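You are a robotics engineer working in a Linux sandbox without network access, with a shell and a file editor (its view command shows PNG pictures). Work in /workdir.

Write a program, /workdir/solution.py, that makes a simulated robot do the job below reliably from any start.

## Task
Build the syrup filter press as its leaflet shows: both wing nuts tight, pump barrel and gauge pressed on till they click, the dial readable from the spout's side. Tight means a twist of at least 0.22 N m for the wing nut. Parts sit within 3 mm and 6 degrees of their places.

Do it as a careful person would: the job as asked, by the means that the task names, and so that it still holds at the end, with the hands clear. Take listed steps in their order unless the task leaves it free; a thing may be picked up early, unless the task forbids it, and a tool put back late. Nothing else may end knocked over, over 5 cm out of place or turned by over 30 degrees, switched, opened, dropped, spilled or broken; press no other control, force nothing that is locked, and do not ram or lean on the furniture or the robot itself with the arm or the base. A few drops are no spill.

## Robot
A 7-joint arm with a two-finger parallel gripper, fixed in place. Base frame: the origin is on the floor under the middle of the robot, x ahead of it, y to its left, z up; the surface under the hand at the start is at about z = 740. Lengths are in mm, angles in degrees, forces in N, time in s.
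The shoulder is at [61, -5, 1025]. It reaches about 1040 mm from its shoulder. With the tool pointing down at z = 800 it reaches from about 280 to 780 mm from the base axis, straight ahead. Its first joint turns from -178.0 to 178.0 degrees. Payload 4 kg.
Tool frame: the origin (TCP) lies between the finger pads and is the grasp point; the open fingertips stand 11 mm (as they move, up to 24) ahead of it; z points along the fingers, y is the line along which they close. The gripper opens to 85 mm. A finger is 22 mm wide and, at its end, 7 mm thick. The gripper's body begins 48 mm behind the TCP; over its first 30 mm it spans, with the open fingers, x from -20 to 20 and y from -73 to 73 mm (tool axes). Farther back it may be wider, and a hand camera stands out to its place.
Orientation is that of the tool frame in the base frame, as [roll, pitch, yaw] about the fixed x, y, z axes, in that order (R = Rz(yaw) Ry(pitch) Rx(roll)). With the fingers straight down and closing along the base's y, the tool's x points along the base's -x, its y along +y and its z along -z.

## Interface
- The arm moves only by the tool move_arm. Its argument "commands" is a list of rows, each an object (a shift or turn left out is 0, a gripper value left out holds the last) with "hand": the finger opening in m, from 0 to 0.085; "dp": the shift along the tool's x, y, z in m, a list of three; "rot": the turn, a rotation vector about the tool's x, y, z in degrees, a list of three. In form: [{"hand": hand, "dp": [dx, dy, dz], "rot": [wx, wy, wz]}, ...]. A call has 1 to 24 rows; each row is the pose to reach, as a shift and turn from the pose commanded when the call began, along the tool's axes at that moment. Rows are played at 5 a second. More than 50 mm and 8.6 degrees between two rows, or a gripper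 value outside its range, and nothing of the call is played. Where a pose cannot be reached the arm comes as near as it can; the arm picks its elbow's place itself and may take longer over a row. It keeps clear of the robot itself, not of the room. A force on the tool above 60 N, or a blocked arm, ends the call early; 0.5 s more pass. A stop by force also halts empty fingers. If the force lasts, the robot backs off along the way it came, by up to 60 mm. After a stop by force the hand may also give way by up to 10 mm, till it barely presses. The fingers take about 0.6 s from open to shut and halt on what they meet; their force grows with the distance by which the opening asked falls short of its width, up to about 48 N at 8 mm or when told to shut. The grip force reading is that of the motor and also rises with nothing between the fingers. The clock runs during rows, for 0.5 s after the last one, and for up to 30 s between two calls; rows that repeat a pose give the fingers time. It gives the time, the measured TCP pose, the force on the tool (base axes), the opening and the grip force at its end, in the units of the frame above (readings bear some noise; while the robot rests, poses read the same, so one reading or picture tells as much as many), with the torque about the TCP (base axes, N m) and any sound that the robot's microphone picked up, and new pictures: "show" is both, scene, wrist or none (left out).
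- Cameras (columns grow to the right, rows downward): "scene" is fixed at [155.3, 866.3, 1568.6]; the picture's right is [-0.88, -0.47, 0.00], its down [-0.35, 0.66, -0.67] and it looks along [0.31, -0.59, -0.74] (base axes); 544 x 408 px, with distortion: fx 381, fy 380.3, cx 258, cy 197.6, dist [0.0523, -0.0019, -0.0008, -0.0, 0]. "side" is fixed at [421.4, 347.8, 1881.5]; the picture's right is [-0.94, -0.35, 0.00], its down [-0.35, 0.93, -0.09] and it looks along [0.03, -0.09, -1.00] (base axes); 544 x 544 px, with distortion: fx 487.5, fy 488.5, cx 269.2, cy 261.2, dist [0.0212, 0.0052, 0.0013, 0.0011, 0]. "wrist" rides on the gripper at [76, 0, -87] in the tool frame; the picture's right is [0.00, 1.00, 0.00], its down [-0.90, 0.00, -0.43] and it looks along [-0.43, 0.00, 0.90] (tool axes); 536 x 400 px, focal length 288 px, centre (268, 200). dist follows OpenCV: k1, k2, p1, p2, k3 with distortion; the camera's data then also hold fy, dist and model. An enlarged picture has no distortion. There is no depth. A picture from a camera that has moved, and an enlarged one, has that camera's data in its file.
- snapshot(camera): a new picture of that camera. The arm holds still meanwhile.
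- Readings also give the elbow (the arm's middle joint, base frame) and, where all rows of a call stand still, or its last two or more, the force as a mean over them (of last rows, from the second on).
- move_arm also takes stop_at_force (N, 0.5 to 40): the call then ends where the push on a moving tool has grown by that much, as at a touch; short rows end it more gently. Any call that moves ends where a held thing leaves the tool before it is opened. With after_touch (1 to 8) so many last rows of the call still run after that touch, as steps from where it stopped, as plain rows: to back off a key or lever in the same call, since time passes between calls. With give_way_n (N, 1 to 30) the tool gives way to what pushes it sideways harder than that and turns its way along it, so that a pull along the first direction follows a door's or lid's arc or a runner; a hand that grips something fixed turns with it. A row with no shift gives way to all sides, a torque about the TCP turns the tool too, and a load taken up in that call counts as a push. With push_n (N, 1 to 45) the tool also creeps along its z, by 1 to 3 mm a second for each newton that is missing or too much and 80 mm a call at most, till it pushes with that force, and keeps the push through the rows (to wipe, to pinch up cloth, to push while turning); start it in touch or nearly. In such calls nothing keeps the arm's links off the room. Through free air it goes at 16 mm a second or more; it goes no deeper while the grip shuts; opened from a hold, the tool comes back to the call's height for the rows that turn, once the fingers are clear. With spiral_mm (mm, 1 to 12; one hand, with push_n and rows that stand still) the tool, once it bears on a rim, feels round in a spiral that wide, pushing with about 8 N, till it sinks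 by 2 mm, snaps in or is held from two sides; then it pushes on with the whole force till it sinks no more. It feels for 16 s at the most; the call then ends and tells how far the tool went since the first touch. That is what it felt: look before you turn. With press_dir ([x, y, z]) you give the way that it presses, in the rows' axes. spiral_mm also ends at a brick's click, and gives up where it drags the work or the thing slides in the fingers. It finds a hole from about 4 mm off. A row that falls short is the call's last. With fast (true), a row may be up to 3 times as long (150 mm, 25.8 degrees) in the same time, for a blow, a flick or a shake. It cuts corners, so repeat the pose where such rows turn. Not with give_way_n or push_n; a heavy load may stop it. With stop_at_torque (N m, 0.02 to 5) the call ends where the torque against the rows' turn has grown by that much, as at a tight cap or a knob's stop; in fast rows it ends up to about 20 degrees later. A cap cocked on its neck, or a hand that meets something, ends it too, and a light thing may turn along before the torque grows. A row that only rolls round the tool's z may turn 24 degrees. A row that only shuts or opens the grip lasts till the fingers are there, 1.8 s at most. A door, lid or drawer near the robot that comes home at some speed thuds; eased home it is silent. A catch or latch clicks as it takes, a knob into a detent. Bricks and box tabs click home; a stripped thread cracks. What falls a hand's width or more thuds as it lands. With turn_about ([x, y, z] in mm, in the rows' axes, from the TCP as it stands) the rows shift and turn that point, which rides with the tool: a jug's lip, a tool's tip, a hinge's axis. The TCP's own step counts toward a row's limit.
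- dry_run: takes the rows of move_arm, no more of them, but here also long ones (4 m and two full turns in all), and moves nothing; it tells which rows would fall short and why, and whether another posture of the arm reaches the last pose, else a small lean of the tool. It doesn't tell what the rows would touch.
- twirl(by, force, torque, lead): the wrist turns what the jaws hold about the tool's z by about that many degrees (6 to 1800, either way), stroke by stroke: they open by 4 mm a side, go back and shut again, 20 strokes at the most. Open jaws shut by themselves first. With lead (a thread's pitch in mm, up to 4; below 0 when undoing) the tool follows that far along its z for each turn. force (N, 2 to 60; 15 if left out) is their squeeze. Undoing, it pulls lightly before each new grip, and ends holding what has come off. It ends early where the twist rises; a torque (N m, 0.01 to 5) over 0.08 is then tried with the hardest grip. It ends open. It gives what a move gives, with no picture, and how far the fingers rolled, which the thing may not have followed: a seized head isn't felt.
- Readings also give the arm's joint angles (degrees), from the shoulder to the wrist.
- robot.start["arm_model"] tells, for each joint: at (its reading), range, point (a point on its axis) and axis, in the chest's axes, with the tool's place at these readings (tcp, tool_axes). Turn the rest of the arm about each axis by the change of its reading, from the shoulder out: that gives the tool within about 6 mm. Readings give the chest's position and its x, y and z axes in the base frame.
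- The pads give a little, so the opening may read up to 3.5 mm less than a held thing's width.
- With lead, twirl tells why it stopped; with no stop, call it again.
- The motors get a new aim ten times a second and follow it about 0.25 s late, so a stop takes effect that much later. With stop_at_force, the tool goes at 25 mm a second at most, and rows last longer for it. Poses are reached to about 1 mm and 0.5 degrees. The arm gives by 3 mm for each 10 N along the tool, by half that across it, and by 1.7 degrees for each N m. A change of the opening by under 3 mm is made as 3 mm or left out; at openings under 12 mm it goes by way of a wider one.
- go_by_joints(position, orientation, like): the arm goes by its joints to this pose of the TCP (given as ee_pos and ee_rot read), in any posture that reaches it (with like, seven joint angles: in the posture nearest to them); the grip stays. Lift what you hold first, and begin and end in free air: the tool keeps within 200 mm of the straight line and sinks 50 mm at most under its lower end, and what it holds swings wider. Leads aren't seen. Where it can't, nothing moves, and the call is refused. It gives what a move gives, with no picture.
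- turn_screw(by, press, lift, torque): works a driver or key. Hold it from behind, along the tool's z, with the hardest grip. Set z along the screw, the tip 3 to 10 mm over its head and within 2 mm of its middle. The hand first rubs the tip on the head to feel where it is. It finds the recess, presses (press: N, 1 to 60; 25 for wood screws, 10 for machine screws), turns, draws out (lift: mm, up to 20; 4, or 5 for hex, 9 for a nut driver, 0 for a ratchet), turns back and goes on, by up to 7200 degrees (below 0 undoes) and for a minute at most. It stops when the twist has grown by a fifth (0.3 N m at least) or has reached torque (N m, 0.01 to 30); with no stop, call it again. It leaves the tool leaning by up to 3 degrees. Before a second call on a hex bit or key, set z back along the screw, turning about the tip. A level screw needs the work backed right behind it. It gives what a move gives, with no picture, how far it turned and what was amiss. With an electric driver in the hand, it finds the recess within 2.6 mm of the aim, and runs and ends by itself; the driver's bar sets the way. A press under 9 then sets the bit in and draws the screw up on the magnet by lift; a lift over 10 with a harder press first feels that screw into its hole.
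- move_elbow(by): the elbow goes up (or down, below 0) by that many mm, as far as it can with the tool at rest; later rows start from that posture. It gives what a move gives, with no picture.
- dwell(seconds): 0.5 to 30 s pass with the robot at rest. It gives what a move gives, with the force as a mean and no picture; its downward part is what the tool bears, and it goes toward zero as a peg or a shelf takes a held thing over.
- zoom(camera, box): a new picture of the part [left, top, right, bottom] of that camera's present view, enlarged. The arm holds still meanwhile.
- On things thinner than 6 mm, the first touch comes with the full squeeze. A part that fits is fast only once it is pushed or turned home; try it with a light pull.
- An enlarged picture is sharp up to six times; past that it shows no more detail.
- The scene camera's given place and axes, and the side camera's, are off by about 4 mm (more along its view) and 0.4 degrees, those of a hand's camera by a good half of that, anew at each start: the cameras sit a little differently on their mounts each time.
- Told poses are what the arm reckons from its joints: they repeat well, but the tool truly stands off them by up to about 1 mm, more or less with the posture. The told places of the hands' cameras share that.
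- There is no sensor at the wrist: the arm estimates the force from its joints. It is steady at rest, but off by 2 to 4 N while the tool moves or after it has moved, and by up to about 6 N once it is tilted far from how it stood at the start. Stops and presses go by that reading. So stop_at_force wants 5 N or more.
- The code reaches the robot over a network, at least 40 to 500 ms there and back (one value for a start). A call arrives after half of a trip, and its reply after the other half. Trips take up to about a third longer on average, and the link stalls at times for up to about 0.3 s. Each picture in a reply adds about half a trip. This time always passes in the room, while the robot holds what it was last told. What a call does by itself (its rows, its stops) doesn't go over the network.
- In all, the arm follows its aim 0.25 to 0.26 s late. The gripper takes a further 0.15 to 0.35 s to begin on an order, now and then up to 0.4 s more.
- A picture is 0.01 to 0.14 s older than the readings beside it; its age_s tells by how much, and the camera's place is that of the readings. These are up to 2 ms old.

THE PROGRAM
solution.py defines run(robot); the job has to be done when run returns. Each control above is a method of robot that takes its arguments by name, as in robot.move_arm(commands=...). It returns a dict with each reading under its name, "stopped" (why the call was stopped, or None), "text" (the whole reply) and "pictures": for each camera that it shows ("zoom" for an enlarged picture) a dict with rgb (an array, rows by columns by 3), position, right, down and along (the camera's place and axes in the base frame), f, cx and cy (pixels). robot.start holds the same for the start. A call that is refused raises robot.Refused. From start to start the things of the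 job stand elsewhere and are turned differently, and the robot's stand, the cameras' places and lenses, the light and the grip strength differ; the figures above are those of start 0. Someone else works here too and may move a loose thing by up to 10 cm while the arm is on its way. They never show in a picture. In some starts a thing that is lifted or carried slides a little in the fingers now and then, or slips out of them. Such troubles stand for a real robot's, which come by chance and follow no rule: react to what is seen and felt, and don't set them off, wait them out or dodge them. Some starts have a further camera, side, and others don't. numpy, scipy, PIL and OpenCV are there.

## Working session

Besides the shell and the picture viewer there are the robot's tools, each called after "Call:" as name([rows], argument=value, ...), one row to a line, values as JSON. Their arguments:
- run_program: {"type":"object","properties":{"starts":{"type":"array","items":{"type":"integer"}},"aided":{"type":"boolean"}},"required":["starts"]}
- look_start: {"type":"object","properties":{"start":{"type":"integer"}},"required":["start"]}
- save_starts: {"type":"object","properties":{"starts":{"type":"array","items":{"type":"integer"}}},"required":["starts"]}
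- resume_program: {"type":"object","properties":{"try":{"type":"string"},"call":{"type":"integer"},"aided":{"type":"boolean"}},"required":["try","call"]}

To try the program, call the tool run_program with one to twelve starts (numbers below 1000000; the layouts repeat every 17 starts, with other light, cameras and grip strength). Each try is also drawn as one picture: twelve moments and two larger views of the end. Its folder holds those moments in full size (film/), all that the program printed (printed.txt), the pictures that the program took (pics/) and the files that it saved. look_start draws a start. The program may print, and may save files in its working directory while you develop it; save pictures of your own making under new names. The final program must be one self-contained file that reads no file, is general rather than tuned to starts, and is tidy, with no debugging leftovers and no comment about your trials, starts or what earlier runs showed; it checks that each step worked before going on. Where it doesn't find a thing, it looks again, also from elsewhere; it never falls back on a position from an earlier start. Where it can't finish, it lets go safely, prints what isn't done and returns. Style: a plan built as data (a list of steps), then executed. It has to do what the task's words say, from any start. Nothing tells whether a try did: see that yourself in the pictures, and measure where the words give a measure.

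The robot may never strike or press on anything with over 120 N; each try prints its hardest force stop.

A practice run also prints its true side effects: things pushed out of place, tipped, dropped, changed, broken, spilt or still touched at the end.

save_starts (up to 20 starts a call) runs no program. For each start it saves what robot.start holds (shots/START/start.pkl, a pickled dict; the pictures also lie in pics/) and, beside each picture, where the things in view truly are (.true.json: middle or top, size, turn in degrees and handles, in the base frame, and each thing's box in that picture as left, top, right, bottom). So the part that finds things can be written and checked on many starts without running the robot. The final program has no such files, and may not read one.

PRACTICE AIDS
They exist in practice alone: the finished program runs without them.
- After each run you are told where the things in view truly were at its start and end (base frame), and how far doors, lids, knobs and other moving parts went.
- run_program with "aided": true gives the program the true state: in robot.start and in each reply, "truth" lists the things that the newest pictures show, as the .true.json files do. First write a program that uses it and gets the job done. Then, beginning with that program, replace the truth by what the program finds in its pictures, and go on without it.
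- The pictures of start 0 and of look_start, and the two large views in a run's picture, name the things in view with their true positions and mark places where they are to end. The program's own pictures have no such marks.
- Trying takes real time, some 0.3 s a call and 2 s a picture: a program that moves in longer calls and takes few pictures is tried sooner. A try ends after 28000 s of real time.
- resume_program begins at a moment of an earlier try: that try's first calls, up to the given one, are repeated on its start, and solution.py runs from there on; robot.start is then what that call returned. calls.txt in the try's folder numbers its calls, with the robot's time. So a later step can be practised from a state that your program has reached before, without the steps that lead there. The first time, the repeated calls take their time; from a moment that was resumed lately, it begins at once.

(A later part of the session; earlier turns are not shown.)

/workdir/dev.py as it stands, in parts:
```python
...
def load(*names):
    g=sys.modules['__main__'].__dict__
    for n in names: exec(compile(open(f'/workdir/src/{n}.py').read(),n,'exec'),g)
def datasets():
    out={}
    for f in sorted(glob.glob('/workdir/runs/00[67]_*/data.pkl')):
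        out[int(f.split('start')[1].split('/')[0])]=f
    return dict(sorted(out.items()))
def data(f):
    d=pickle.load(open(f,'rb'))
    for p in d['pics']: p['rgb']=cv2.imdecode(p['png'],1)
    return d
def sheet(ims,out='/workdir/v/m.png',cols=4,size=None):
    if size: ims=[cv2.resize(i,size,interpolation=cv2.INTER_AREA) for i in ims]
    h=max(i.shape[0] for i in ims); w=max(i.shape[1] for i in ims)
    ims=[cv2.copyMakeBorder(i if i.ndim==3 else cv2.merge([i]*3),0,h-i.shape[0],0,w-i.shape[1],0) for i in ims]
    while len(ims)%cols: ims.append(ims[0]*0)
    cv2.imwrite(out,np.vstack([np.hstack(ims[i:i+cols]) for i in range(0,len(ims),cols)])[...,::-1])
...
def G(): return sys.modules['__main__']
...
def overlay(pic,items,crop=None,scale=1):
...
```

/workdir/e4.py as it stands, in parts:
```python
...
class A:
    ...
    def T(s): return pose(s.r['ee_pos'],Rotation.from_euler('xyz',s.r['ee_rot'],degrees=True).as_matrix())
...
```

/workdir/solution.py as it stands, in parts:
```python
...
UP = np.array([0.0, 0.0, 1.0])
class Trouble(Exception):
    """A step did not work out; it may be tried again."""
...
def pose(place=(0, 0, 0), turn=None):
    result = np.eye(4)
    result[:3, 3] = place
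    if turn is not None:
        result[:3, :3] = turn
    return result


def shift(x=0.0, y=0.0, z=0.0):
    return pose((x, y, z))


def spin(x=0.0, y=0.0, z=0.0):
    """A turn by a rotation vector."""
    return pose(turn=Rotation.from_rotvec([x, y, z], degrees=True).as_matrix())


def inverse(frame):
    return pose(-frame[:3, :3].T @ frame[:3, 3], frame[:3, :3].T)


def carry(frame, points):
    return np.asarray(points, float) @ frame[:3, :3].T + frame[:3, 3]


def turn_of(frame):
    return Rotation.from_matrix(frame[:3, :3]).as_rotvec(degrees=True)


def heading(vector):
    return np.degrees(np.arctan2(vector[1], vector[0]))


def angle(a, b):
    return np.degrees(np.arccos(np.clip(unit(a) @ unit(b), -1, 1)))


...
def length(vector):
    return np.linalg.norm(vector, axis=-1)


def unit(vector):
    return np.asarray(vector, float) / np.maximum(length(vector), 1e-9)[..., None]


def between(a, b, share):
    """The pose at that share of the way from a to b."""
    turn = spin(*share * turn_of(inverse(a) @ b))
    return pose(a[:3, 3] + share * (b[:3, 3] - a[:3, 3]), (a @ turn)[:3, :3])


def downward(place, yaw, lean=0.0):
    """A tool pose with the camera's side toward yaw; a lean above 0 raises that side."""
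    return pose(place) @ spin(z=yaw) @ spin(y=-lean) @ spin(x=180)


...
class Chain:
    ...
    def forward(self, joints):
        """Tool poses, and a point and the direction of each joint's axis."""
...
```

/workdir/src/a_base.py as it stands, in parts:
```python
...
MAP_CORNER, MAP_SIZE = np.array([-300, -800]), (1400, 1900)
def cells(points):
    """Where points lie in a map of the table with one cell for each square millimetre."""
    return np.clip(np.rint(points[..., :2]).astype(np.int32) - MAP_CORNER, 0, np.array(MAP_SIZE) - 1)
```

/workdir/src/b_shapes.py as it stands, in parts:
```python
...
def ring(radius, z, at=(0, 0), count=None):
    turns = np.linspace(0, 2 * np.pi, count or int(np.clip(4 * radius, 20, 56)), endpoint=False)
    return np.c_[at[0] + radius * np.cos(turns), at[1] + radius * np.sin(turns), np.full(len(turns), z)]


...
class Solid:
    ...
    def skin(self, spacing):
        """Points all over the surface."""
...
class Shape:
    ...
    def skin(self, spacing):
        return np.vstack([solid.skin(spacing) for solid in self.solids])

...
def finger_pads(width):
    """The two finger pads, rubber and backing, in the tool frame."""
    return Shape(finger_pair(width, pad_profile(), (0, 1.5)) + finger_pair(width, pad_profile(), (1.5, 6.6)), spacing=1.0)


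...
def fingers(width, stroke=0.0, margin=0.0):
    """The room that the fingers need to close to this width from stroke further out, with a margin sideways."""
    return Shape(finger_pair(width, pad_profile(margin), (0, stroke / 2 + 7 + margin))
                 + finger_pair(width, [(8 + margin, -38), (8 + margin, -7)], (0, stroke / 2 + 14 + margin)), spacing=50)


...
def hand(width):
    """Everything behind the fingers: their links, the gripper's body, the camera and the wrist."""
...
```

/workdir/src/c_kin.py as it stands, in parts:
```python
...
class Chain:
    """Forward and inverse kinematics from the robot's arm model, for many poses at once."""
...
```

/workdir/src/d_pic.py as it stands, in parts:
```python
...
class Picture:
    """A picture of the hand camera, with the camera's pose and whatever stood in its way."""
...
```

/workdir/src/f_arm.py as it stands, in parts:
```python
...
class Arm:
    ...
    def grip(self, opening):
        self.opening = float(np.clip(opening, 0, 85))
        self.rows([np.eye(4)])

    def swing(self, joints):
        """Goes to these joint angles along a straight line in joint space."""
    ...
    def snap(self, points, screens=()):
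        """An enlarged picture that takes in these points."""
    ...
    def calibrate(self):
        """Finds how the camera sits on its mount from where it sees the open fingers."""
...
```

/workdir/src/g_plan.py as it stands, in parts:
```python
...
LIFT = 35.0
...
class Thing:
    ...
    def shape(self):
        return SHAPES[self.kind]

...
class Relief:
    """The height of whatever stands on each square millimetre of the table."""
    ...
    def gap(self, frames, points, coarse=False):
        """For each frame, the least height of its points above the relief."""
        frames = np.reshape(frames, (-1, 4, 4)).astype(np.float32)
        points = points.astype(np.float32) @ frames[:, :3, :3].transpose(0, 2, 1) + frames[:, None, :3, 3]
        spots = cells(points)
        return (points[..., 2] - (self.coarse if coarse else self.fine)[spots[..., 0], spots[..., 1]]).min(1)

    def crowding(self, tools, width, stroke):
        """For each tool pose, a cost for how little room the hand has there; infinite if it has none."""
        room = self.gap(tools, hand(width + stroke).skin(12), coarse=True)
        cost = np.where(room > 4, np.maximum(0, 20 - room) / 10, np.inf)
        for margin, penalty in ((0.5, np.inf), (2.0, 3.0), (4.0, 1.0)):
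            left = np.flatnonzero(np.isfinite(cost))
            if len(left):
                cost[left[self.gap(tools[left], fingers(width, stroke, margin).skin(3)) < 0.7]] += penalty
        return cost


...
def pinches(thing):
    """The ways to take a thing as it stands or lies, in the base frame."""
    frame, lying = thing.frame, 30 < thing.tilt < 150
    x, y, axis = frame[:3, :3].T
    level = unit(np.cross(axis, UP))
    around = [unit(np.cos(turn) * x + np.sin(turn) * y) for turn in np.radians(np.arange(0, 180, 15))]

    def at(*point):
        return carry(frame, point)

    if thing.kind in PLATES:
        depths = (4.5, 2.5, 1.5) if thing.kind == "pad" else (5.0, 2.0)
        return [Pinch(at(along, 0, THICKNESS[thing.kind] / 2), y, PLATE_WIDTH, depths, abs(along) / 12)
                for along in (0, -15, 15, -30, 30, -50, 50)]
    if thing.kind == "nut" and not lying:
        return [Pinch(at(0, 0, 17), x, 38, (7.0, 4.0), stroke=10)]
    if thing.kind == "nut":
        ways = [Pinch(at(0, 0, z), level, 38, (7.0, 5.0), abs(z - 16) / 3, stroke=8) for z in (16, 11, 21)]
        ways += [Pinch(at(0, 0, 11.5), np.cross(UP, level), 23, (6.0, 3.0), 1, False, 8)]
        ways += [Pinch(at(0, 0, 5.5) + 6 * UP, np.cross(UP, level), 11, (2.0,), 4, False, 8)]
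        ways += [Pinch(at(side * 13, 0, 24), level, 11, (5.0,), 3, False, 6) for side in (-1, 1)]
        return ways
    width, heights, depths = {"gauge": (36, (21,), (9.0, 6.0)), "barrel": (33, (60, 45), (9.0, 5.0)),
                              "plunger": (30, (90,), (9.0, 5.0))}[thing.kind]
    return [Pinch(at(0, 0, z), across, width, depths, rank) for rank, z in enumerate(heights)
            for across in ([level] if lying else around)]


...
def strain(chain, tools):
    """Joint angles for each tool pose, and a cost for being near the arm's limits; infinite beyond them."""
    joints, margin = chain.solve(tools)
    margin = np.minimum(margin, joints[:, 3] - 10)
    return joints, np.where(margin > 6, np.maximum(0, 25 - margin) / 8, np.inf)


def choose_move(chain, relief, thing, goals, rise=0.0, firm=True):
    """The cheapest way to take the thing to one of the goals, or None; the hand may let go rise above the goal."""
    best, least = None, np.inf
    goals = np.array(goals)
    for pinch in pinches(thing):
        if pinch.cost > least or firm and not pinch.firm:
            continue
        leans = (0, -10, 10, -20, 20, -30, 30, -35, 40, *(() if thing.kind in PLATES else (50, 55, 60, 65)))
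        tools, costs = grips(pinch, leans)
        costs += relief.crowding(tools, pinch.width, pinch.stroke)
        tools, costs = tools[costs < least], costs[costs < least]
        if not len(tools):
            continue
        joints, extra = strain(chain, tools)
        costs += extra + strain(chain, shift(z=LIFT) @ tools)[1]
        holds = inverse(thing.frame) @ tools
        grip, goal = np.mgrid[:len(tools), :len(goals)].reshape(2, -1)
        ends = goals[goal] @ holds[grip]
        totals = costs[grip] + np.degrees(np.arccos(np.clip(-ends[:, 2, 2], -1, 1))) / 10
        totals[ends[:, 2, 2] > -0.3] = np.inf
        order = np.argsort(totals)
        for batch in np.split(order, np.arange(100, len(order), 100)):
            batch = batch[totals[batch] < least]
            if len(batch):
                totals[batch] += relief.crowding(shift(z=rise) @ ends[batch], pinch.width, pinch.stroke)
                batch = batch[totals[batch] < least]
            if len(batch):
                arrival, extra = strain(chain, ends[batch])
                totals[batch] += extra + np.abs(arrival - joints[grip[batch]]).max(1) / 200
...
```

```bash
cd /workdir && python3 - <<'E'
s=open('src/g_plan.py').read()
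s=s.replace("depths = (4.5, 2.5, 1.5) if","depths = (4.5, 3.0, 2.0, 1.0) if")
s=s.replace("skin(3)) < 0.7]]","skin(3)) < 0.3]]")
s=s.replace('''def choose_move(chain, relief, thing, goals, rise=0.0, firm=True):
    """The cheapest way to take the thing to one of the goals, or None; the hand may let go rise above the goal."""
    best, least = None, np.inf
    goals = np.array(goals)
    for pinch in pinches(thing):
        if pinch.cost > least or firm and not pinch.firm:
            continue
''','''def choose_move(arm, relief, thing, goals, seating):
    """The cheapest way to take the thing to one of the goals, or None. For seating, the hand ends nearly upright."""
    best, least, chain = None, np.inf, arm.chain
    goals = np.reshape(goals, (-1, 4, 4))
    firm = seating or any(abs(angle(goal[:3, 2], UP) - thing.tilt) > 30 for goal in goals)
    rise, steepest = (4.0, 32.0) if seating else (0.0, 72.0)
    for pinch in pinches(thing):
        if pinch.cost > least or firm and not pinch.firm:
            continue
''')
s=s.replace('''        costs += extra + strain(chain, shift(z=LIFT) @ tools)[1]
''','''        costs += extra + strain(chain, shift(z=LIFT) @ tools)[1] + np.abs(joints - arm.joints).max(1) / 150
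''')
s=s.replace('''        totals = costs[grip] + np.degrees(np.arccos(np.clip(-ends[:, 2, 2], -1, 1))) / 10
        totals[ends[:, 2, 2] > -0.3] = np.inf
''','''        slants = np.degrees(np.arccos(np.clip(-ends[:, 2, 2], -1, 1)))
        totals = np.where(slants < steepest, costs[grip] + slants / 10, np.inf)
''')
open('src/g_plan.py','w').write(s)
E
cat > src/h_job.py <<'E'


# ---------------------------------------------------------------- handling parts

def above(tool, height):
    """The tool pose drawn back from a grip, upward and square to the closing line."""
    return pose(height * unit(UP - tool[:3, 1] * tool[2, 1])) @ tool


def apart(a, b):
    """The distance and the angle between two poses."""
    return length((a - b)[:3, 3]), length(turn_of(inverse(a) @ b))


def level_axes(frame):
    """Axes with z up and x along the thing's own x, or across its axis if it lies on its side."""
    x = frame[:3, 0] if abs(frame[2, 2]) > 0.85 else np.cross(frame[:3, 2], UP)
    return spin(z=heading(x))


class Handler:
    """Looks at, takes, carries and sets down the things on the table."""

    def __init__(self, robot):
        self.arm = Arm(robot)
        self.things, self.table = [], TABLE
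        self.held, self.in_hand = None, None

    def relief(self, without=None):
        return Relief([thing for thing in self.things if thing not in (without, self.held)], self.table)

    def screens(self, subject):
        """The parts that may hide some of the subject."""
        if self.held:
            self.held.frame = self.arm.tool @ self.in_hand
        return [(thing.shape, thing.frame, 0.8) for thing in self.things
                if thing is not subject and thing.kind in PARTS and length(thing.middle - subject.middle) < 220]

    def raised(self, tool, body, level):
        """The pose lifted till all of the body is above the level, and drawn in where it would be out of reach."""
        tool = shift(z=max(0, level - carry(tool, body)[:, 2].min())) @ tool
        inward = unit((self.arm.chain.foot - tool[:3, 3]) * [1, 1, 0])
        options = np.array([pose(step * inward) @ tool for step in (0, 20, 40, 70, 110)])
        joints, cost = strain(self.arm.chain, options)
        best = np.argmin(cost + np.arange(len(options)))
        return (options[best], joints[best]) if np.isfinite(cost[best]) else (None, None)

    def travel(self, goal):
        """Takes the hand and its load to the goal, over everything in between."""
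        arm, relief = self.arm, self.relief()
        width = round(arm.width)
        body = np.vstack([hand(width).skin(12), fingers(width).skin(8)])
        if self.held:
            body = np.vstack([body, carry(self.in_hand, self.held.shape.skin(8))])
        distance, turn = apart(arm.tool, goal)
        straight = [between(arm.tool, goal, share) for share in np.linspace(0, 1, 12)]
        if distance < 150 and turn < 35 and relief.gap(straight, body, coarse=True).min() > 3:
            return self.go(goal)
        for level in self.table + np.array([150, 190, 230, 280, 330]):
            (lifted, first), (arrival, last) = self.raised(arm.tool, body, level), self.raised(goal, body, level)
            if first is None:
                lifted, first = arm.tool, arm.joints
            if last is not None and relief.gap(arm.chain.forward(np.linspace(first, last, 60))[0], body, True).min() > 10:
                self.go(lifted)
                arm.swing(last)
                return self.go(goal)
        raise Trouble("there is no free way for the arm")

    def go(self, *poses, **options):
        stopped = self.arm.move(*poses, **options)
        if stopped:
            raise Trouble(f"the arm was stopped: {stopped}")

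    def sight(self, thing):
        """Measures where the thing stands; returns whether it is about where it was."""
        picture = self.arm.snap(carry(thing.frame, thing.shape.corners), self.screens(thing))
        lying = 30 < thing.tilt < 150
        doubt = [3, 3, 1, 1, 6 if lying else 1, 4]
        frame, quality = fit(thing.shape, thing.frame, [picture], doubt, level_axes(thing.frame))
        log("sight", thing.kind, quality, frame[:3, 3] - thing.frame[:3, 3], turn_of(frame @ inverse(thing.frame)))
        keep(picture, thing.shape, frame)
        if quality > 0.4:
            thing.frame = frame
        return quality > 0.4

    def sight_held(self):
        """Measures how the held thing sits in the fingers."""
        thing, tool = self.held, self.arm.tool
        thing.frame = tool @ self.in_hand
        picture = self.arm.snap(carry(thing.frame, thing.shape.corners))
        frame, quality = fit(thing.shape, thing.frame, [picture], [3, 1, 3, 2, 4, 2], tool)
        log("held", thing.kind, quality, (inverse(tool) @ frame - self.in_hand)[:3, 3],
            turn_of(inverse(tool) @ frame @ inverse(self.in_hand)))
        keep(picture, thing.shape, frame)
        self.in_hand = inverse(tool) @ frame

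    def take(self, thing, choose):
        """Grips and lifts the thing by the move that choose gives; returns that move."""
        arm, seen = self.arm, False
        for _ in range(8):
            move = choose()
            tool = thing.frame @ move.hold
            arm.opening = move.pinch.width + move.pinch.stroke
            distance, turn = apart(arm.tool, above(tool, LIFT))
            if seen and distance < 5 and turn < 4:
                break
            self.travel(above(tool, LIFT if seen and distance < 80 and turn < 10 else 95))
            seen = self.sight(thing)
            if not seen:
                raise Trouble("not seen")
        self.go(above(tool, 18))
        self.go(above(tool, 7), stride=6)
        stopped = arm.move(tool, stride=3, stop_at_force=8)
        log("at grip", stopped, (inverse(tool) @ arm.tool)[:3, 3], arm.force)
        arm.grip(move.pinch.width - 9)
        log("gripped", arm.width, arm.reading["finger_force"], arm.force)
        if abs(arm.width - move.pinch.width + 1) > 4:
            raise Trouble("missed")
        self.held, self.in_hand = thing, inverse(arm.tool) @ thing.frame
        self.go(above(arm.tool, LIFT), stride=15)
        return move

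    def bring(self, frame, **options):
        """Moves the held thing straight to this pose."""
        return self.arm.move(frame @ inverse(self.in_hand), **options)

    def let_go(self, stroke):
        self.held.frame = self.arm.tool @ self.in_hand
        self.held = None
        self.arm.grip(self.arm.width + stroke)

    def set_down(self, move):
        thing = self.held
        self.travel(shift(z=LIFT) @ move.goal @ inverse(self.in_hand))
        self.sight_held()
        self.bring(shift(z=6) @ move.goal, stride=15)
        stopped = self.bring(shift(z=-4) @ move.goal, stride=2, stop_at_force=5)
        log("down", stopped, (self.arm.tool @ self.in_hand - move.goal)[:3, 3], self.arm.force)
        self.let_go(move.pinch.stroke)
        self.go(above(self.arm.tool, LIFT + 15), stride=20)
        thing.frame = move.goal

    def free_spots(self, thing):
        """A few level places with room around them, between the things that are known to be on the table."""
        heights = self.relief(thing).fine
        ground = np.zeros(MAP_SIZE, np.uint8)
        corners = np.vstack([carry(other.frame, other.shape.corners) for other in self.things if other is not thing])
        cv2.fillConvexPoly(ground, cv2.convexHull(cells(corners)[:, ::-1].copy()), 1)
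        uneven = cv2.dilate(heights, np.ones((3, 3))) - heights > 1
        room = cv2.distanceTransform(ground * (heights < self.table + 8) * ~uneven, cv2.DIST_L2, 5)
        places = np.dstack(np.mgrid[:MAP_SIZE[0], :MAP_SIZE[1]]) + MAP_CORNER
        merit = np.minimum(room, 90) - np.maximum(0, np.abs(length(places - self.arm.chain.foot[:2]) - 520) - 60) / 3
        merit -= length(places - thing.middle[:2]) / 20
        merit[room < thing.shape.radius + 12] = -np.inf
        spots = []
        while len(spots) < 4 and np.isfinite(merit.max()):
            spot = np.unravel_index(merit.argmax(), MAP_SIZE)
            spots.append(np.r_[places[spot], heights[spot]])
            merit[length(places - places[spot]) < 70] = -np.inf
        return spots

    def resting(self, thing, attitude):
        """Poses at the free spots in which the thing keeps this attitude, turned every way."""
        corners = thing.shape.corners @ attitude.T
        middle = attitude @ thing.shape.middle
        centred = pose([-middle[0], -middle[1], -corners[:, 2].min()], attitude)
        return [pose(spot) @ spin(z=yaw) @ centred for spot in self.free_spots(thing) for yaw in range(0, 360, 30)]
E
cat > x_dev.py <<'E'
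import pickle as _pk
_T0=[None]
_ARM=[None]
def log(*a):
    def f(x):
        if isinstance(x,np.ndarray): return '['+' '.join('%.1f'%v for v in x.ravel())+']'
        if isinstance(x,(float,np.floating)): return '%.2f'%x
        return str(x)
    open('log.txt','a').write('%5.1f '%(_ARM[0].reading['clock'] if _ARM[0] else 0)+' '.join(map(f,a))+'\n')
_N=[0]
def keep(picture,shape,frame):
    _N[0]+=1
    name=[k for k,v in SHAPES.items() if v is shape]
    _pk.dump(dict(png=cv2.imencode('.png',picture.rgb)[1],f=picture.f,centre=picture.centre,camera=picture.camera,kind=name[0] if name else '',frame=frame,tool=_ARM[0].tool,width=_ARM[0].width,clock=_ARM[0].reading['clock'],truth=_ARM[0].reading.get('truth'),
       screens=[([k for k,v in SHAPES.items() if v is s][0],F,m) for s,F,m in picture.screens if any(v is s for v in SHAPES.values())]),open('k%03d.pkl'%_N[0],'wb'))
    open('log.txt','a').write('      (k%03d)\n'%_N[0]) if 0 else None
_NAMES={'filter press stand':'stand','filter pad':'pad','open frame':'frame','waffle plate':'waffle','head plate':'head','wing nut':'nut','pressure gauge':'gauge','pump barrel':'barrel','pump plunger':'plunger','filter press leaflet':'leaflet','press plate tray':'plate tray','filter pad tray':'pad tray'}
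def true_things(truth):
    out=[]
    for t in {(t['name'],tuple(t['centre'])):t for t in truth}.values():
        k=_NAMES[t['name']]
        out.append(Thing(k,pose(t['centre'])@spin(z=t['yaw'])@spin(x=90 if t['tilt']>60 else 0)@pose(-SHAPES[k].middle)))
        out[-1].true=t
    pads=[t for t in out if t.kind=='pad']
    if not any(t.kind=='pad tray' for t in out):
        c=np.mean([t.middle for t in pads],0); R=pads[0].frame[:3,:3]
        out.append(Thing('pad tray',pose([c[0],c[1],740],R)@spin(z=-90)@shift(y=42)))
    return out
E
cat > e5.py <<'E'
TABLE=740.
PARTS=("pad","frame","waffle","head","nut","gauge","barrel","plunger","stand")
def run(robot):
    h=Handler(robot); arm=h.arm; _ARM[0]=arm
    h.things=true_things(robot.start['truth'])
    arm.grip(85); log('cal',arm.calibrate(),arm.correction[:3,3],turn_of(arm.correction))
    stand=[t for t in h.things if t.kind=='stand'][0]
    for t in h.things:
        if t.kind=='frame' and t.true['tilt']>1:
            tools=np.array([downward(t.middle+[0,0,150],heading(t.frame[:3,0])+y) for y in(0,180)])
            h.travel(tools[strain(arm.chain,tools)[1].argmin()])
            p=arm.snap(carry(t.frame,t.shape.corners)*[1,1,1]); t.frame,q=fit(t.shape,t.frame,[p],[3,3,3,8,8,3],t.frame,reach=14); log('tilt',q,t.tilt,t.true['tilt'])
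    z=50
    for k in ['pad','frame','pad','waffle','pad','frame','pad','head']:
        t=[t for t in h.things if t.kind==k and t.seat is None][0]
        seats=[shift(z=z)@spin(z=y) for y in ([0] if k=='head' else [0,180])]
        log('=====',k)
        move=h.take(t,lambda:choose_move(arm,h.relief(t),t,[stand.frame@s for s in seats],True))
        seat=inverse(stand.frame)@move.goal
        def at(height,y=0): return stand.frame@shift(y=y,z=height-z)@seat
        h.travel(at(ROD_TOP+25,85)@inverse(h.in_hand)); h.sight(stand)
        h.travel(at(ROD_TOP+22)@inverse(h.in_hand)); h.sight_held()
        for hh in (12,6,3):
            h.bring(at(ROD_TOP+hh),stride=5); e=inverse(at(ROD_TOP+hh))@arm.tool@h.in_hand; log('over',e[:3,3],turn_of(e),arm.force)
        keep(arm.snap(carry(at(ROD_TOP+3),ring(12,0,(66*np.sign((inverse(at(0))@arm.tool@arm.mount)[0,3]),0)))),stand.shape,stand.frame)
        s=h.bring(at(ROD_TOP-12),stride=3,stop_at_force=8); e=inverse(at(0))@arm.tool@h.in_hand; log('enter',s,e[:3,3],turn_of(e),arm.force,np.array(arm.reading['wrist_torque']))
        if s: return
        s=h.bring(at(z+12),stride=5,stop_at_force=12); e=inverse(at(z))@arm.tool@h.in_hand; log('slide',s,e[:3,3],turn_of(e),arm.force)
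        s=h.bring(at(z-3),stride=2,stop_at_force=6); e=inverse(at(z))@arm.tool@h.in_hand; log('seat',s,e[:3,3],turn_of(e),arm.force,arm.reading['text'][-200:] if k=='head' else '')
        h.let_go(12); t.seat=seat; t.frame=stand.frame@seat; z+=THICKNESS[k]
        h.go(above(arm.tool,100)); h.sight(t); h.sight(stand)
    log('calls done')
E
cat > build.sh <<'E'
#!/bin/bash
# usage: build.sh [extra files]
cd /workdir; cat src/*.py "$@" > solution.py; python3 -c "import ast;ast.parse(open('solution.py').read())"
E
chmod +x build.sh; ./build.sh x_dev.py e5.py; wc -l solution.py
```

```text
938 solution.py
```

Call:
run_program(starts=[1,5], aided=true)

```text
start 1: the program ran to its end; ended at 297 s after 234 calls; force stops 0; side effects: none; picture: runs/008_start1/film.png
truly, at the start (base frame, mm): filter press stand middle [434.0, 187.0, 809.0], turned 158.0 degrees; filter pad middle [378.0, 597.0, 760.0], turned 0.0 degrees; open frame middle [378.0, 27.0, 764.0], turned 0.0 degrees; filter pad middle [378.0, 509.0, 760.0], turned 0.0 degrees; waffle plate middle [378.0, -149.0, 764.0], turned 0.0 degrees; filter pad middle [378.0, 421.0, 760.0], turned 0.0 degrees; open frame middle [432.0, -257.0, 761.0], turned -22.0 degrees; filter pad middle [378.0, 333.0, 760.0], turned 0.0 degrees; head plate middle [378.0, -61.0, 771.0], turned 0.0 degrees; pump plunger middle [566.0, -181.0, 792.0], turned -87.0 degrees; wing nut middle [526.0, 481.0, 755.0], turned -95.0 degrees; wing nut middle [510.0, 328.0, 755.0], turned 122.0 degrees; pump barrel middle [582.0, -92.0, 756.0], turned 13.0 degrees; pressure gauge middle [494.0, -21.0, 760.0], turned -170.0 degrees; press plate tray middle [420.0, -105.0, 750.0], turned -90.0 degrees; filter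 press leaflet middle [709.0, 202.0, 873.0], turned -87.0 degrees
truly, at the end (base frame, mm): filter press stand middle [434.0, 187.0, 809.0], turned 158.0 degrees; filter pad middle [434.0, 187.0, 792.0], turned -22.0 degrees; open frame middle [435.0, 186.0, 801.0], turned -22.0 degrees; filter pad middle [435.0, 187.0, 809.0], turned -22.0 degrees; waffle plate middle [434.0, 187.0, 818.0], turned -22.0 degrees; filter pad middle [434.0, 187.0, 826.0], turned -22.0 degrees; open frame middle [434.0, 187.0, 835.0], turned -21.0 degrees; filter pad middle [433.0, 187.0, 843.0], turned -21.0 degrees; head plate middle [435.0, 187.0, 859.0], turned 158.0 degrees; pump plunger middle [566.0, -181.0, 792.0], turned -87.0 degrees; wing nut middle [525.0, 478.0, 755.0], turned -95.0 degrees; wing nut middle [510.0, 328.0, 755.0], turned 122.0 degrees; pump barrel middle [582.0, -92.0, 756.0], turned 13.0 degrees; pressure gauge middle [494.0, -21.0, 760.0], turned -170.0 degrees; filter press leaflet middle [709.0, 202.0, 873.0], turned -87.0 degrees; filter pad tray middle [420.0, 465.0, 749.0], turned -90.0 degrees

start 5: the program ran to its end; ended at 163 s after 139 calls; force stops 0; side effects: fp pad3 is still touched; picture: runs/008_start5/film.png
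truly, at the start (base frame, mm): filter press stand middle [369.0, 394.0, 809.0], turned -136.0 degrees; filter pad middle [33.0, 664.0, 760.0], turned 40.0 degrees; open frame middle [418.0, 265.0, 764.0], turned 41.0 degrees; filter pad middle [90.0, 597.0, 760.0], turned 40.0 degrees; waffle plate middle [533.0, 132.0, 764.0], turned 41.0 degrees; filter pad middle [147.0, 529.0, 760.0], turned 40.0 degrees; open frame middle [576.0, -2.0, 758.0], turned -125.0 degrees; filter pad middle [204.0, 462.0, 760.0], turned 40.0 degrees; head plate middle [476.0, 199.0, 771.0], turned 41.0 degrees; pump plunger middle [682.0, 303.0, 792.0], turned -53.0 degrees; wing nut middle [227.0, 670.0, 755.0], turned 31.0 degrees; wing nut middle [289.0, 563.0, 757.0], turned -50.0 degrees; pump barrel middle [591.0, 275.0, 762.0], turned -141.0 degrees; pressure gauge middle [631.0, 122.0, 760.0], turned -179.0 degrees; filter pad tray middle [151.0, 590.0, 749.0], turned -50.0 degrees; filter press leaflet middle [524.0, 621.0, 873.0], turned -53.0 degrees
truly, at the end (base frame, mm): filter press stand middle [369.0, 394.0, 809.0], turned -136.0 degrees; filter pad middle [369.0, 394.0, 792.0], turned 44.0 degrees; open frame middle [368.0, 394.0, 801.0], turned 44.0 degrees; filter pad middle [367.0, 394.0, 809.0], turned 43.0 degrees; waffle plate middle [369.0, 395.0, 818.0], turned 44.0 degrees; filter pad middle [366.0, 398.0, 881.0], turned 44.0 degrees; open frame middle [576.0, -2.0, 758.0], turned -125.0 degrees; filter pad middle [204.0, 462.0, 760.0], turned 40.0 degrees; head plate middle [476.0, 199.0, 771.0], turned 41.0 degrees; pump plunger middle [682.0, 303.0, 792.0], turned -53.0 degrees; wing nut middle [224.0, 669.0, 755.0], turned 30.0 degrees; wing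 nut middle [289.0, 563.0, 757.0], turned -50.0 degrees; pump barrel middle [591.0, 275.0, 763.0], turned -141.0 degrees; pressure gauge middle [631.0, 122.0, 760.0], turned -179.0 degrees; filter press leaflet middle [524.0, 621.0, 873.0], turned -53.0 degrees; press plate tray middle [536.0, 193.0, 750.0], turned -49.0 degrees
```

```bash
cd /workdir && head -62 runs/008_start1/log.txt | cut -c1-150; echo; tail -32 runs/008_start5/log.txt | cut -c1-220
```

```text
  1.3 cal True [1.3 -0.6 -2.4] [0.3 -0.4 -0.0]
 13.6 tilt 0.90 8.62 9
 13.6 ===== pad
 22.9 sight pad 0.92 [-2.1 3.1 0.7] [0.2 0.0 -0.1]
 24.5 sight pad 0.92 [-0.2 -0.3 -0.4] [0.2 -0.1 0.0]
 28.0 at grip None [0.0 -0.5 -0.5] [0.1 -0.4 1.8]
 29.8 gripped 58.10 31.50 [0.2 -0.3 1.8]
 37.7 sight stand 0.68 [-2.1 3.4 0.0] [0.4 -0.0 0.5]
 39.5 held pad 0.87 [-0.7 -2.6 0.4] [0.7 -0.3 0.2]
 41.0 over [-0.9 -0.3 -0.1] [0.2 0.4 0.3] [-0.5 0.5 1.3]
 42.2 over [1.1 0.1 0.4] [-0.1 -0.1 -0.3] [-0.7 0.4 1.6]
 43.1 over [-0.1 -0.1 -0.2] [-0.1 -0.1 0.3] [-0.2 0.5 2.2]
 45.1 enter None [0.2 -0.3 125.9] [-0.1 -0.1 0.3] [-1.7 0.1 1.2] [-0.3 -0.4 -0.1]
 48.4 slide None [-0.5 0.1 11.8] [-0.1 -0.0 -0.2] [-0.9 1.2 2.4]
 51.0 seat stopped in row 8: the force on the tool changed by as much as was asked; the commanded pose now lies on the row's line, as far along as the
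 53.7 sight pad 0.90 [1.2 0.4 0.6] [-0.5 -0.1 -0.2]
 53.7 sight stand 0.82 [-0.1 -0.4 -0.5] [-0.2 0.0 -0.1]
 53.7 ===== frame
 59.5 sight frame 0.89 [-2.3 2.8 -0.1] [-0.1 -0.1 -0.0]
 61.3 sight frame 0.87 [-0.0 0.1 -0.3] [0.3 0.1 -0.0]
 65.1 at grip None [0.2 0.0 -0.2] [-0.1 -0.3 3.0]
 66.4 gripped 58.10 27.50 [0.3 0.2 2.7]
 69.2 sight stand 0.75 [0.4 0.3 -0.0] [-0.0 -0.1 0.1]
 71.0 held frame 0.73 [-1.3 -2.3 -0.3] [-0.1 -0.6 -0.1]
 72.6 over [-0.4 -0.1 0.4] [0.2 -0.2 -0.1] [-0.9 -0.5 -1.1]
 73.7 over [-0.2 0.3 -0.1] [0.2 -0.1 0.5] [-1.1 0.2 0.1]
 74.6 over [0.2 0.4 -0.0] [-0.3 0.2 -0.0] [-1.5 -0.2 -0.8]
 76.6 enter None [0.1 -0.3 126.3] [0.1 0.0 -0.1] [-0.2 0.8 1.6] [-0.3 -0.2 0.1]
 79.7 slide None [-0.2 0.1 11.2] [0.1 0.0 -0.1] [-1.2 1.2 0.7]
 82.3 seat stopped in row 8: the force on the tool changed by as much as was asked; the commanded pose now lies on the row's line, as far along as the
 84.8 sight frame 0.83 [0.7 -0.6 0.5] [-0.2 -0.0 -0.0]
 84.8 sight stand 0.80 [-0.7 -0.3 0.3] [-0.0 0.0 -0.1]
 84.8 ===== pad
 90.3 sight pad 0.93 [-2.3 3.1 0.5] [0.2 0.1 -0.0]
 91.9 sight pad 0.93 [0.1 -0.1 -0.2] [0.1 0.1 -0.0]
 95.8 at grip None [0.0 -0.7 0.1] [-0.8 0.4 2.2]
 97.7 gripped 58.10 31.70 [-0.9 0.3 2.3]
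104.7 sight stand 0.81 [0.6 0.9 -0.2] [0.2 0.0 -0.1]
106.6 held pad 0.83 [-0.9 -2.6 0.4] [0.4 0.1 0.7]
108.1 over [-0.4 -0.1 -0.4] [0.1 0.1 -0.5] [-0.8 0.7 1.8]
109.2 over [-0.1 -0.1 0.7] [-0.6 0.0 0.0] [-0.7 -0.5 1.6]
110.1 over [0.2 -0.1 -0.3] [0.1 0.1 0.0] [-1.1 -0.2 2.0]
112.1 enter None [0.7 -0.3 126.0] [0.1 0.1 0.0] [-1.3 1.2 1.5] [-0.3 -0.2 0.2]
114.8 slide None [-0.8 -0.3 11.9] [-0.3 -0.3 0.0] [-0.6 0.1 1.7]
116.9 seat stopped in row 7: the force on the tool changed by as much as was asked; the commanded pose now lies on the row's line, as far along as the
119.7 sight pad 0.92 [1.2 0.0 0.8] [0.1 -0.3 0.2]
119.7 sight stand 0.81 [-0.6 -0.6 -0.3] [-0.1 0.1 0.1]
119.7 ===== waffle
127.0 sight waffle 0.75 [-2.3 3.0 -0.8] [0.2 -0.2 -0.1]
128.8 sight waffle 0.71 [-0.2 -0.1 -0.1] [0.2 0.4 -0.1]
132.8 at grip None [0.6 0.4 -0.2] [-0.4 1.6 0.6]
134.0 gripped 58.10 27.30 [-0.2 1.5 1.1]
141.8 sight stand 0.82 [0.6 0.4 0.0] [0.0 -0.0 0.1]
143.5 held waffle 0.83 [-0.4 -1.6 0.0] [-0.1 -0.1 -0.3]
144.9 over [1.0 -0.5 0.4] [0.0 0.0 -0.2] [-0.4 1.0 -1.4]
146.0 over [-0.8 0.2 -0.2] [0.0 -0.1 -0.1] [-0.3 0.4 -0.5]
146.9 over [0.1 -0.9 -0.0] [-0.1 0.1 0.3] [-0.7 1.8 -1.4]
148.9 enter None [-0.0 0.3 126.2] [0.0 -0.2 -0.0] [-0.9 0.0 -1.1] [-0.2 -0.3 0.2]
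151.4 slide None [-0.2 0.2 11.8] [-0.1 0.1 0.0] [-2.6 -1.7 0.8]
153.3 seat stopped in row 6: the force on the tool changed by as much as was asked; the commanded pose now lies on the row's line, as far along as the
156.1 sight waffle 0.77 [-0.3 0.7 -0.9] [-0.4 0.3 0.1]
156.1 sight stand 0.82 [-0.4 -0.3 -0.1] [-0.0 -0.0 -0.1]

100.7 over [0.2 -0.0 -0.8] [-0.1 0.2 -0.2] [-1.4 -0.3 1.3]
102.4 enter None [0.1 -0.1 126.4] [-0.3 -0.2 0.4] [-1.7 0.6 1.5] [-0.1 -0.3 0.1]
105.1 slide None [-0.7 -0.1 11.7] [0.3 -0.0 -0.1] [-1.7 -0.6 0.8]
107.5 seat stopped in row 8: the force on the tool changed by as much as was asked; the commanded pose now lies on the row's line, as far along as the tool got [-0.3 -0.4 0.6] [-0.1 0.1 -0.1] [-1.1 -0.3 2.9] 
110.0 sight pad 0.91 [-0.4 -0.2 1.1] [0.3 -0.4 0.0]
110.0 sight stand 0.78 [1.0 -0.9 0.1] [-0.1 -0.1 0.1]
110.0 ===== waffle
114.7 sight waffle 0.78 [-3.3 1.9 -1.2] [-0.0 0.3 -0.2]
115.9 sight waffle 0.77 [-0.2 -0.4 0.0] [-0.0 0.4 -0.1]
119.2 at grip None [-0.1 0.2 -0.7] [-1.5 1.8 0.9]
120.4 gripped 58.10 43.80 [-0.2 -1.4 2.6]
125.6 sight stand 0.80 [-0.6 0.7 -0.0] [0.1 0.1 0.2]
127.2 held waffle 0.88 [0.3 -2.5 1.3] [0.5 0.7 -0.0]
128.5 over [-0.7 -0.5 -0.3] [0.2 -0.1 -0.1] [-3.0 0.1 0.1]
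129.5 over [0.5 -0.4 0.2] [-0.2 0.1 -0.1] [-0.3 -0.4 -0.2]
130.3 over [-0.5 0.2 0.2] [-0.2 0.1 -0.1] [-0.2 1.4 -1.5]
132.2 enter None [0.5 0.0 125.8] [0.2 -0.1 -0.1] [-0.9 0.8 -0.8] [-0.2 -0.3 0.0]
134.6 slide None [0.1 -0.8 11.8] [0.2 -0.1 0.0] [1.8 -2.4 -2.2]
136.5 seat stopped in row 7: the force on the tool changed by as much as was asked; the commanded pose now lies on the row's line, as far along as the tool got [0.3 -0.5 4.4] [0.3 -0.1 -0.2] [-1.0 0.3 -0.9] 
138.8 sight waffle 0.77 [0.2 1.1 -1.0] [-0.2 0.3 -0.2]
138.8 sight stand 0.80 [0.3 -0.6 -0.1] [-0.0 -0.1 -0.3]
138.8 ===== pad
143.7 sight pad 0.93 [-3.3 2.5 1.0] [0.1 0.2 0.2]
145.0 sight pad 0.93 [0.0 -0.7 -0.3] [0.1 0.1 0.0]
148.4 at grip None [0.1 -0.6 0.6] [-1.8 0.7 1.3]
150.1 gripped 58.10 50.10 [-1.5 0.3 1.5]
156.4 sight stand 0.79 [-0.2 0.8 0.1] [0.1 0.1 0.1]
157.8 held pad 0.37 [-0.3 0.8 -1.4] [-0.5 2.9 0.6]
159.2 over [-0.4 0.0 0.0] [0.4 -0.0 0.1] [-0.9 -0.3 2.2]
160.2 over [0.3 0.1 -0.3] [-0.1 0.1 0.1] [-1.3 0.4 0.8]
161.0 over [0.8 0.7 2.1] [0.0 -0.4 -0.3] [-3.6 0.5 4.3]
162.5 enter stopped in row 4: the force on the tool changed by as much as was asked; the commanded pose now lies on the row's line, as far along as the tool got [0.6 0.3 140.2] [-0.0 -0.7 -0.2] [-2.7 -0.2 2.0] [-0.1 -0.4
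```

```bash
cd /workdir && cat >> dev.py <<'E'
def kept(f):
    g=G(); d=pickle.load(open(f,'rb'))
    C=d['camera']; p=g.Picture(dict(rgb=cv2.imdecode(d['png'],1),f=d['f'],cx=d['centre'][0]+.5,cy=d['centre'][1]+.5,position=C[:3,3],right=C[:3,0],down=C[:3,1],along=C[:3,2]))
    w=round(d['width']); p.screens=[(g.fingers(w),d['tool'],1.0),*[(s,d['tool'],2.0) for s in g.hand(w).solids[:3]],*[(g.SHAPES[k],F,m) for k,F,m in d['screens']]]
    return p,d
def show(files,cols=3,size=None,pads=False):
    g=G(); ims=[]
    for f in files:
        p,d=kept(f); im=overlay(p,[(g.SHAPES[d['kind']],d['frame'],(255,0,0))] if d['kind'] else [])
        if pads: p.screens=[]; p.rgb=im; im=overlay(p,[(g.finger_pads(d['width']),d['tool'],(0,255,0))])
        cv2.putText(im,f[-8:-4],(4,16),0,.55,(0,0,255),2); ims.append(im)
    sheet(ims,cols=cols,size=size)
E
cat > kv.py <<'E'
from dev import *
load('a_base','b_shapes','c_kin','d_pic')
# kv.py run n n n ... [p] [cN] [sN]
a=sys.argv[1:]; run=glob.glob('runs/*'+a[0])[-1] if not a[0].startswith('runs') else a[0]
cols=[int(x[1:]) for x in a if x[0]=='c' and x[1:].isdigit()]; s=[int(x[1:]) for x in a[1:] if x[0]=='s' and x[1:].isdigit()]
show(['%s/k%03d.pkl'%(run,int(x)) for x in a[1:] if x.isdigit()],cols=cols[0] if cols else 3,size=(s[0],s[0]*400//536) if s else None,pads='p' in a)
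E
ls runs/008_start5/k* | tail -3; head -1 runs/008_start5/log.txt; python3 kv.py 008_start1 3 4 5 p; cp v/m.png v/a.png; n=$(ls runs/008_start5/k* | wc -l); python3 kv.py 008_start5 $((n-8)) $((n-1)) $n p; python3 -c "
import cv2,numpy as np
cv2.imwrite('v/m.png',cv2.resize(np.vstack([cv2.imread('v/a.png'),cv2.imread('v/m.png')]),None,fx=.85,fy=.85,interpolation=cv2.INTER_AREA))"
```

```text
runs/008_start5/k031.pkl
runs/008_start5/k032.pkl
runs/008_start5/k033.pkl
  1.3 cal True [-1.0 0.4 2.2] [-0.2 -0.2 -0.1]
```

View /workdir/v/m.png

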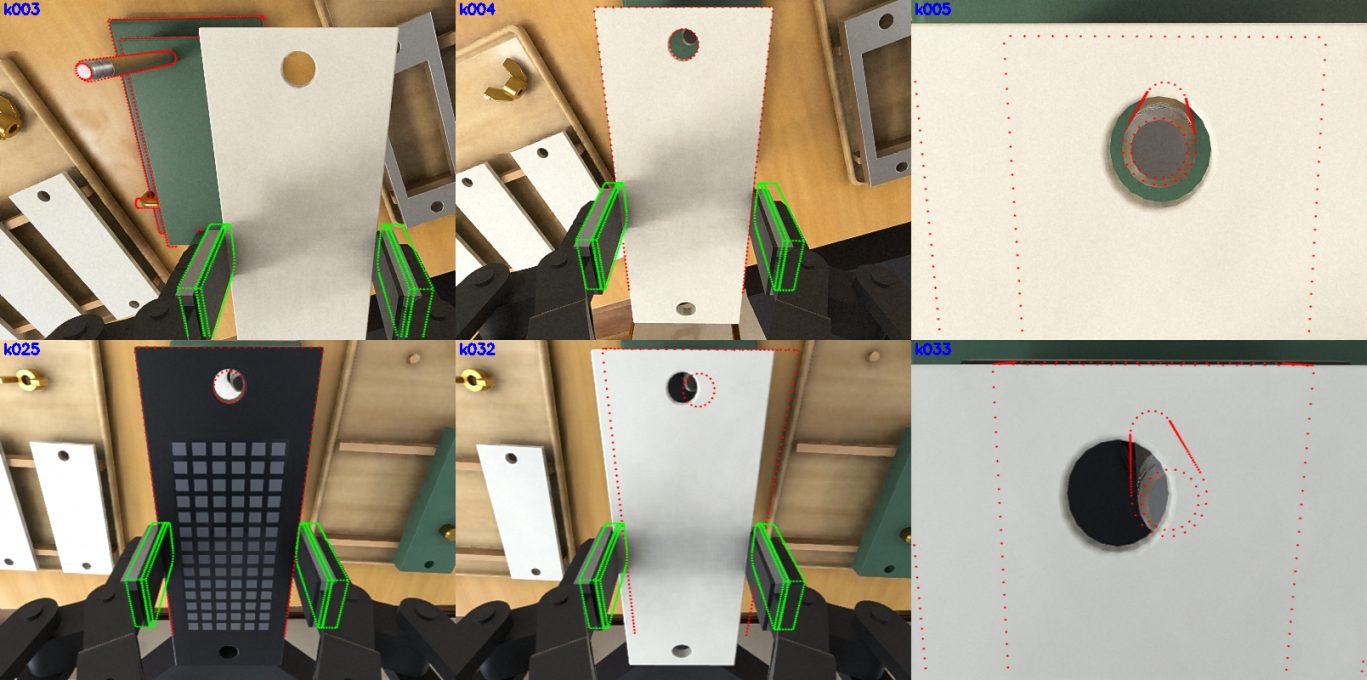

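```bash
cd /workdir && ls runs/008_start1/pics | head -12; cat runs/008_start1/pics/00[1-3]*zoom.json | head -c 1500; echo; head -5 runs/008_start1/calls.txt | cut -c1-300; cat > t1.py <<'E'
from dev import *
load('a_base','b_shapes','c_kin','d_pic')
d=data(datasets()[1])
for p in d['pics']:
    if p['tag']=='finger': 
        M=inverse(p['tool'])@Picture(p).told; print(M[:3,3],turn_of(M),p['f'],p['cx'],p['cy'])
for n in (1,2,3,4):
    p,k=kept('runs/008_start1/k%03d.pkl'%n); M=inverse(k['tool'])@p.camera; print(M[:3,3],turn_of(M))
E
python3 t1.py
```

```text
000_scene.json
000_scene.png
000_side.json
000_side.png
000_wrist.json
000_wrist.png
002_zoom.json
002_zoom.png
003_zoom.json
003_zoom.png
011_zoom.json
011_zoom.png
{"position": [360.8, -16.9, 1156.8], "right": [0.0007, 1.0, 0.0013], "down": [0.9017, -0.0012, 0.4323], "along": [0.4323, 0.0008, -0.9017], "f": 789.1, "cx": 653.1, "cy": -89.7, "age_s": 0.031}{"position": [360.8, -16.9, 1156.8], "right": [0.0007, 1.0, 0.0013], "down": [0.9017, -0.0012, 0.4323], "along": [0.4323, 0.0008, -0.9017], "f": 790.2, "cx": -92.0, "cy": -89.6, "age_s": 0.016}
1 1.3 s move_arm
2 1.6 s zoom
3 1.9 s zoom
4 3.2 s move_arm
5 6.5 s go_by_joints
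[ 74.13  -0.61 -87.49] [-19.92 -20.06  88.4 ] 966.2 696.8 -83.7
[ 74.13  -0.61 -87.39] [-19.92 -20.06  88.41] 966.2 -160.8 -83.7
[ 75.94   0.41 -89.  ] [-19.39 -20.03  88.4 ]
[ 76.04   0.65 -88.64] [-19.51 -20.1   88.42]
[ 75.56   0.76 -89.11] [-19.47 -20.1   88.38]
[ 75.47   0.75 -89.11] [-19.45 -20.18  88.39]
```

```bash
cd /workdir && cat > t1.py <<'E'
from dev import *
load('a_base','b_shapes','c_kin','d_pic')
import json
ims=[]
for st in (1,5):
  r=f'runs/008_start{st}'
  s=pickle.load(open(f'shots/{st}/start.pkl','rb')); T=pose(s['ee_pos'],Rotation.from_euler('xyz',s['ee_rot'],degrees=True).as_matrix())
  pics=[Picture(dict(json.load(open(f'{r}/pics/00{n}_zoom.json')),rgb=cv2.imread(f'{r}/pics/00{n}_zoom.png')[...,::-1].copy())) for n in(2,3)]
  M=inverse(T)@pics[0].told; print('mount',M[:3,3],turn_of(M),s['width'])
  F,q=fit(finger_pads(85.2),T,pics,[4,4,4,1.5,1.5,1.5],T,reach=10)
  C=inverse(pics[0].told)@T@inverse(F)@pics[0].told; print(q,C[:3,3],turn_of(C),(inverse(T)@F)[:3,3])
  ims+=[overlay(p,[(finger_pads(85.2),F,(0,255,0))]) for p in pics]
sheet(ims,cols=4,size=(335,250))
E
python3 t1.py
```

```text
mount [ 76.95   1.37 -87.33] [-20.07 -19.94  88.33] 85.3
0.8816214258858548 [ 1.19 -0.62 -2.38] [ 0.26 -0.34 -0.01] [-1.99 -0.51  1.54]
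mount [ 76.8   1.  -87.5] [-20.04 -19.82  88.51] 85.1
0.8260938182336162 [-0.93  0.34  2.21] [-0.15 -0.22 -0.12] [ 1.48  1.28 -1.65]
```

View /workdir/v/m.png

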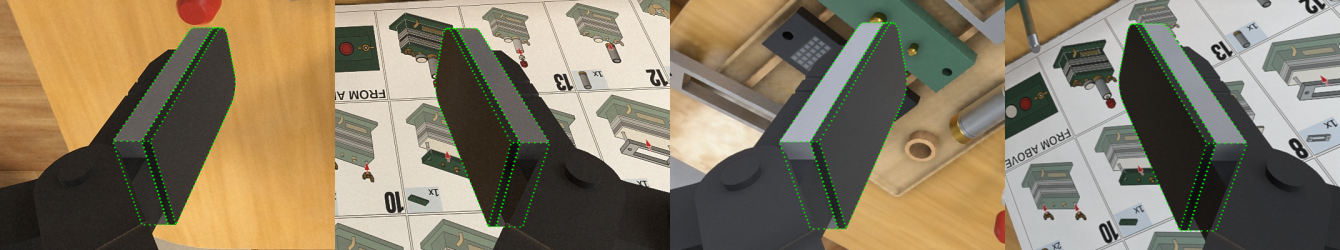

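```bash
cd /workdir && cat > t1.py <<'E'
from dev import *
load('a_base','b_shapes','c_kin','d_pic')
for st,f in datasets().items():
    d=data(f); T=np.array([p['tool'] for p in d['pics']]); C=np.array([Picture(p).told for p in d['pics']])
    A=np.concatenate([T[:,:3,:3],np.tile(np.eye(3),(len(T),1,1))[:,:,:2]],2).reshape(-1,5); b=(C-T)[:,:3,3].ravel()
    x=np.linalg.lstsq(A,b,rcond=None)[0]; r=(b-A@x).reshape(-1,3)
    rot=np.array([turn_of(inverse(inverse(T[0])@C[0])@inverse(t)@c) for t,c in zip(T,C)])
    K=Chain(d['start']); F=K.forward([p['joints'] for p in d['pics']])[0]
    print(st,x,'res',r.std(0),np.abs(r).max(0),'rot',rot.std(0),'fk-tool',(F-T)[:,:3,3].mean(0),(F-T)[:,:3,3].std(0))
E
python3 t1.py
```

```text
0 [ 75.68   0.01 -87.38   1.51   0.7 ] res [0.19 0.21 0.2 ] [0.43 0.43 0.56] rot [0.05 0.05 0.04] fk-tool [-0.14 -0.19 -0.14] [0.28 0.29 0.33]
1 [ 75.78   0.02 -87.39  -1.21   1.26] res [0.18 0.25 0.21] [0.33 0.56 0.69] rot [0.05 0.05 0.04] fk-tool [-0.01 -0.16 -0.05] [0.23 0.31 0.38]
3 [ 75.64   0.02 -86.99  -1.07  -0.06] res [0.29 0.35 0.8 ] [0.73 0.79 3.19] rot [0.1  0.06 0.13] fk-tool [-0.2   0.16 -0.11] [0.36 0.31 0.4 ]
5 [ 75.66  -0.08 -87.24  -1.     0.98] res [0.2  0.2  0.17] [0.45 0.33 0.34] rot [0.09 0.06 0.03] fk-tool [-0.14  0.02 -0.09] [0.34 0.39 0.33]
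6 [ 75.68   0.35 -87.23   1.39  -0.83] res [0.35 0.39 0.54] [1.01 1.07 2.07] rot [0.06 0.05 0.03] fk-tool [-0.08 -0.12  0.03] [0.27 0.26 0.28]
7 [ 75.68  -0.06 -87.24  -1.12   0.53] res [0.18 0.21 0.34] [0.51 0.42 1.32] rot [0.05 0.05 0.03] fk-tool [0.03 0.18 0.18] [0.37 0.41 0.39]
8 [ 75.55   0.09 -87.17   0.56   1.38] res [0.2  0.23 0.44] [0.5  0.52 1.63] rot [0.06 0.06 0.05] fk-tool [0.09 0.   0.09] [0.33 0.35 0.26]
9 [ 75.69  -0.04 -87.2   -1.45  -0.49] res [0.21 0.29 0.92] [0.54 0.65 4.36] rot [0.07 0.09 0.1 ] fk-tool [-0.18  0.    0.02] [0.31 0.34 0.35]
10 [ 75.59  -0.08 -87.37   1.83  -0.56] res [0.26 0.28 0.22] [0.57 0.85 0.54] rot [0.05 0.07 0.06] fk-tool [-0.11 -0.31  0.1 ] [0.32 0.29 0.28]
11 [ 75.55   0.14 -87.4   -1.61   0.15] res [0.18 0.16 0.56] [0.45 0.47 2.43] rot [0.04 0.05 0.05] fk-tool [-0.2  -0.08  0.33] [0.3  0.27 0.32]
13 [ 75.79   0.13 -87.22   1.9   -0.37] res [0.22 0.23 0.48] [0.56 0.46 1.86] rot [0.06 0.07 0.04] fk-tool [ 0.01 -0.49 -0.18] [0.34 0.4  0.26]
14 [ 75.69   0.09 -87.28   0.79   1.66] res [0.29 0.34 0.9 ] [0.55 0.99 4.35] rot [0.07 0.05 0.06] fk-tool [ 0.27 -0.04  0.03] [0.29 0.39 0.31]
15 [ 75.67  -0.11 -87.32  -0.52   0.93] res [0.19 0.24 0.29] [0.54 0.63 0.61] rot [0.08 0.09 0.05] fk-tool [0.06 0.17 0.07] [0.35 0.32 0.37]
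```

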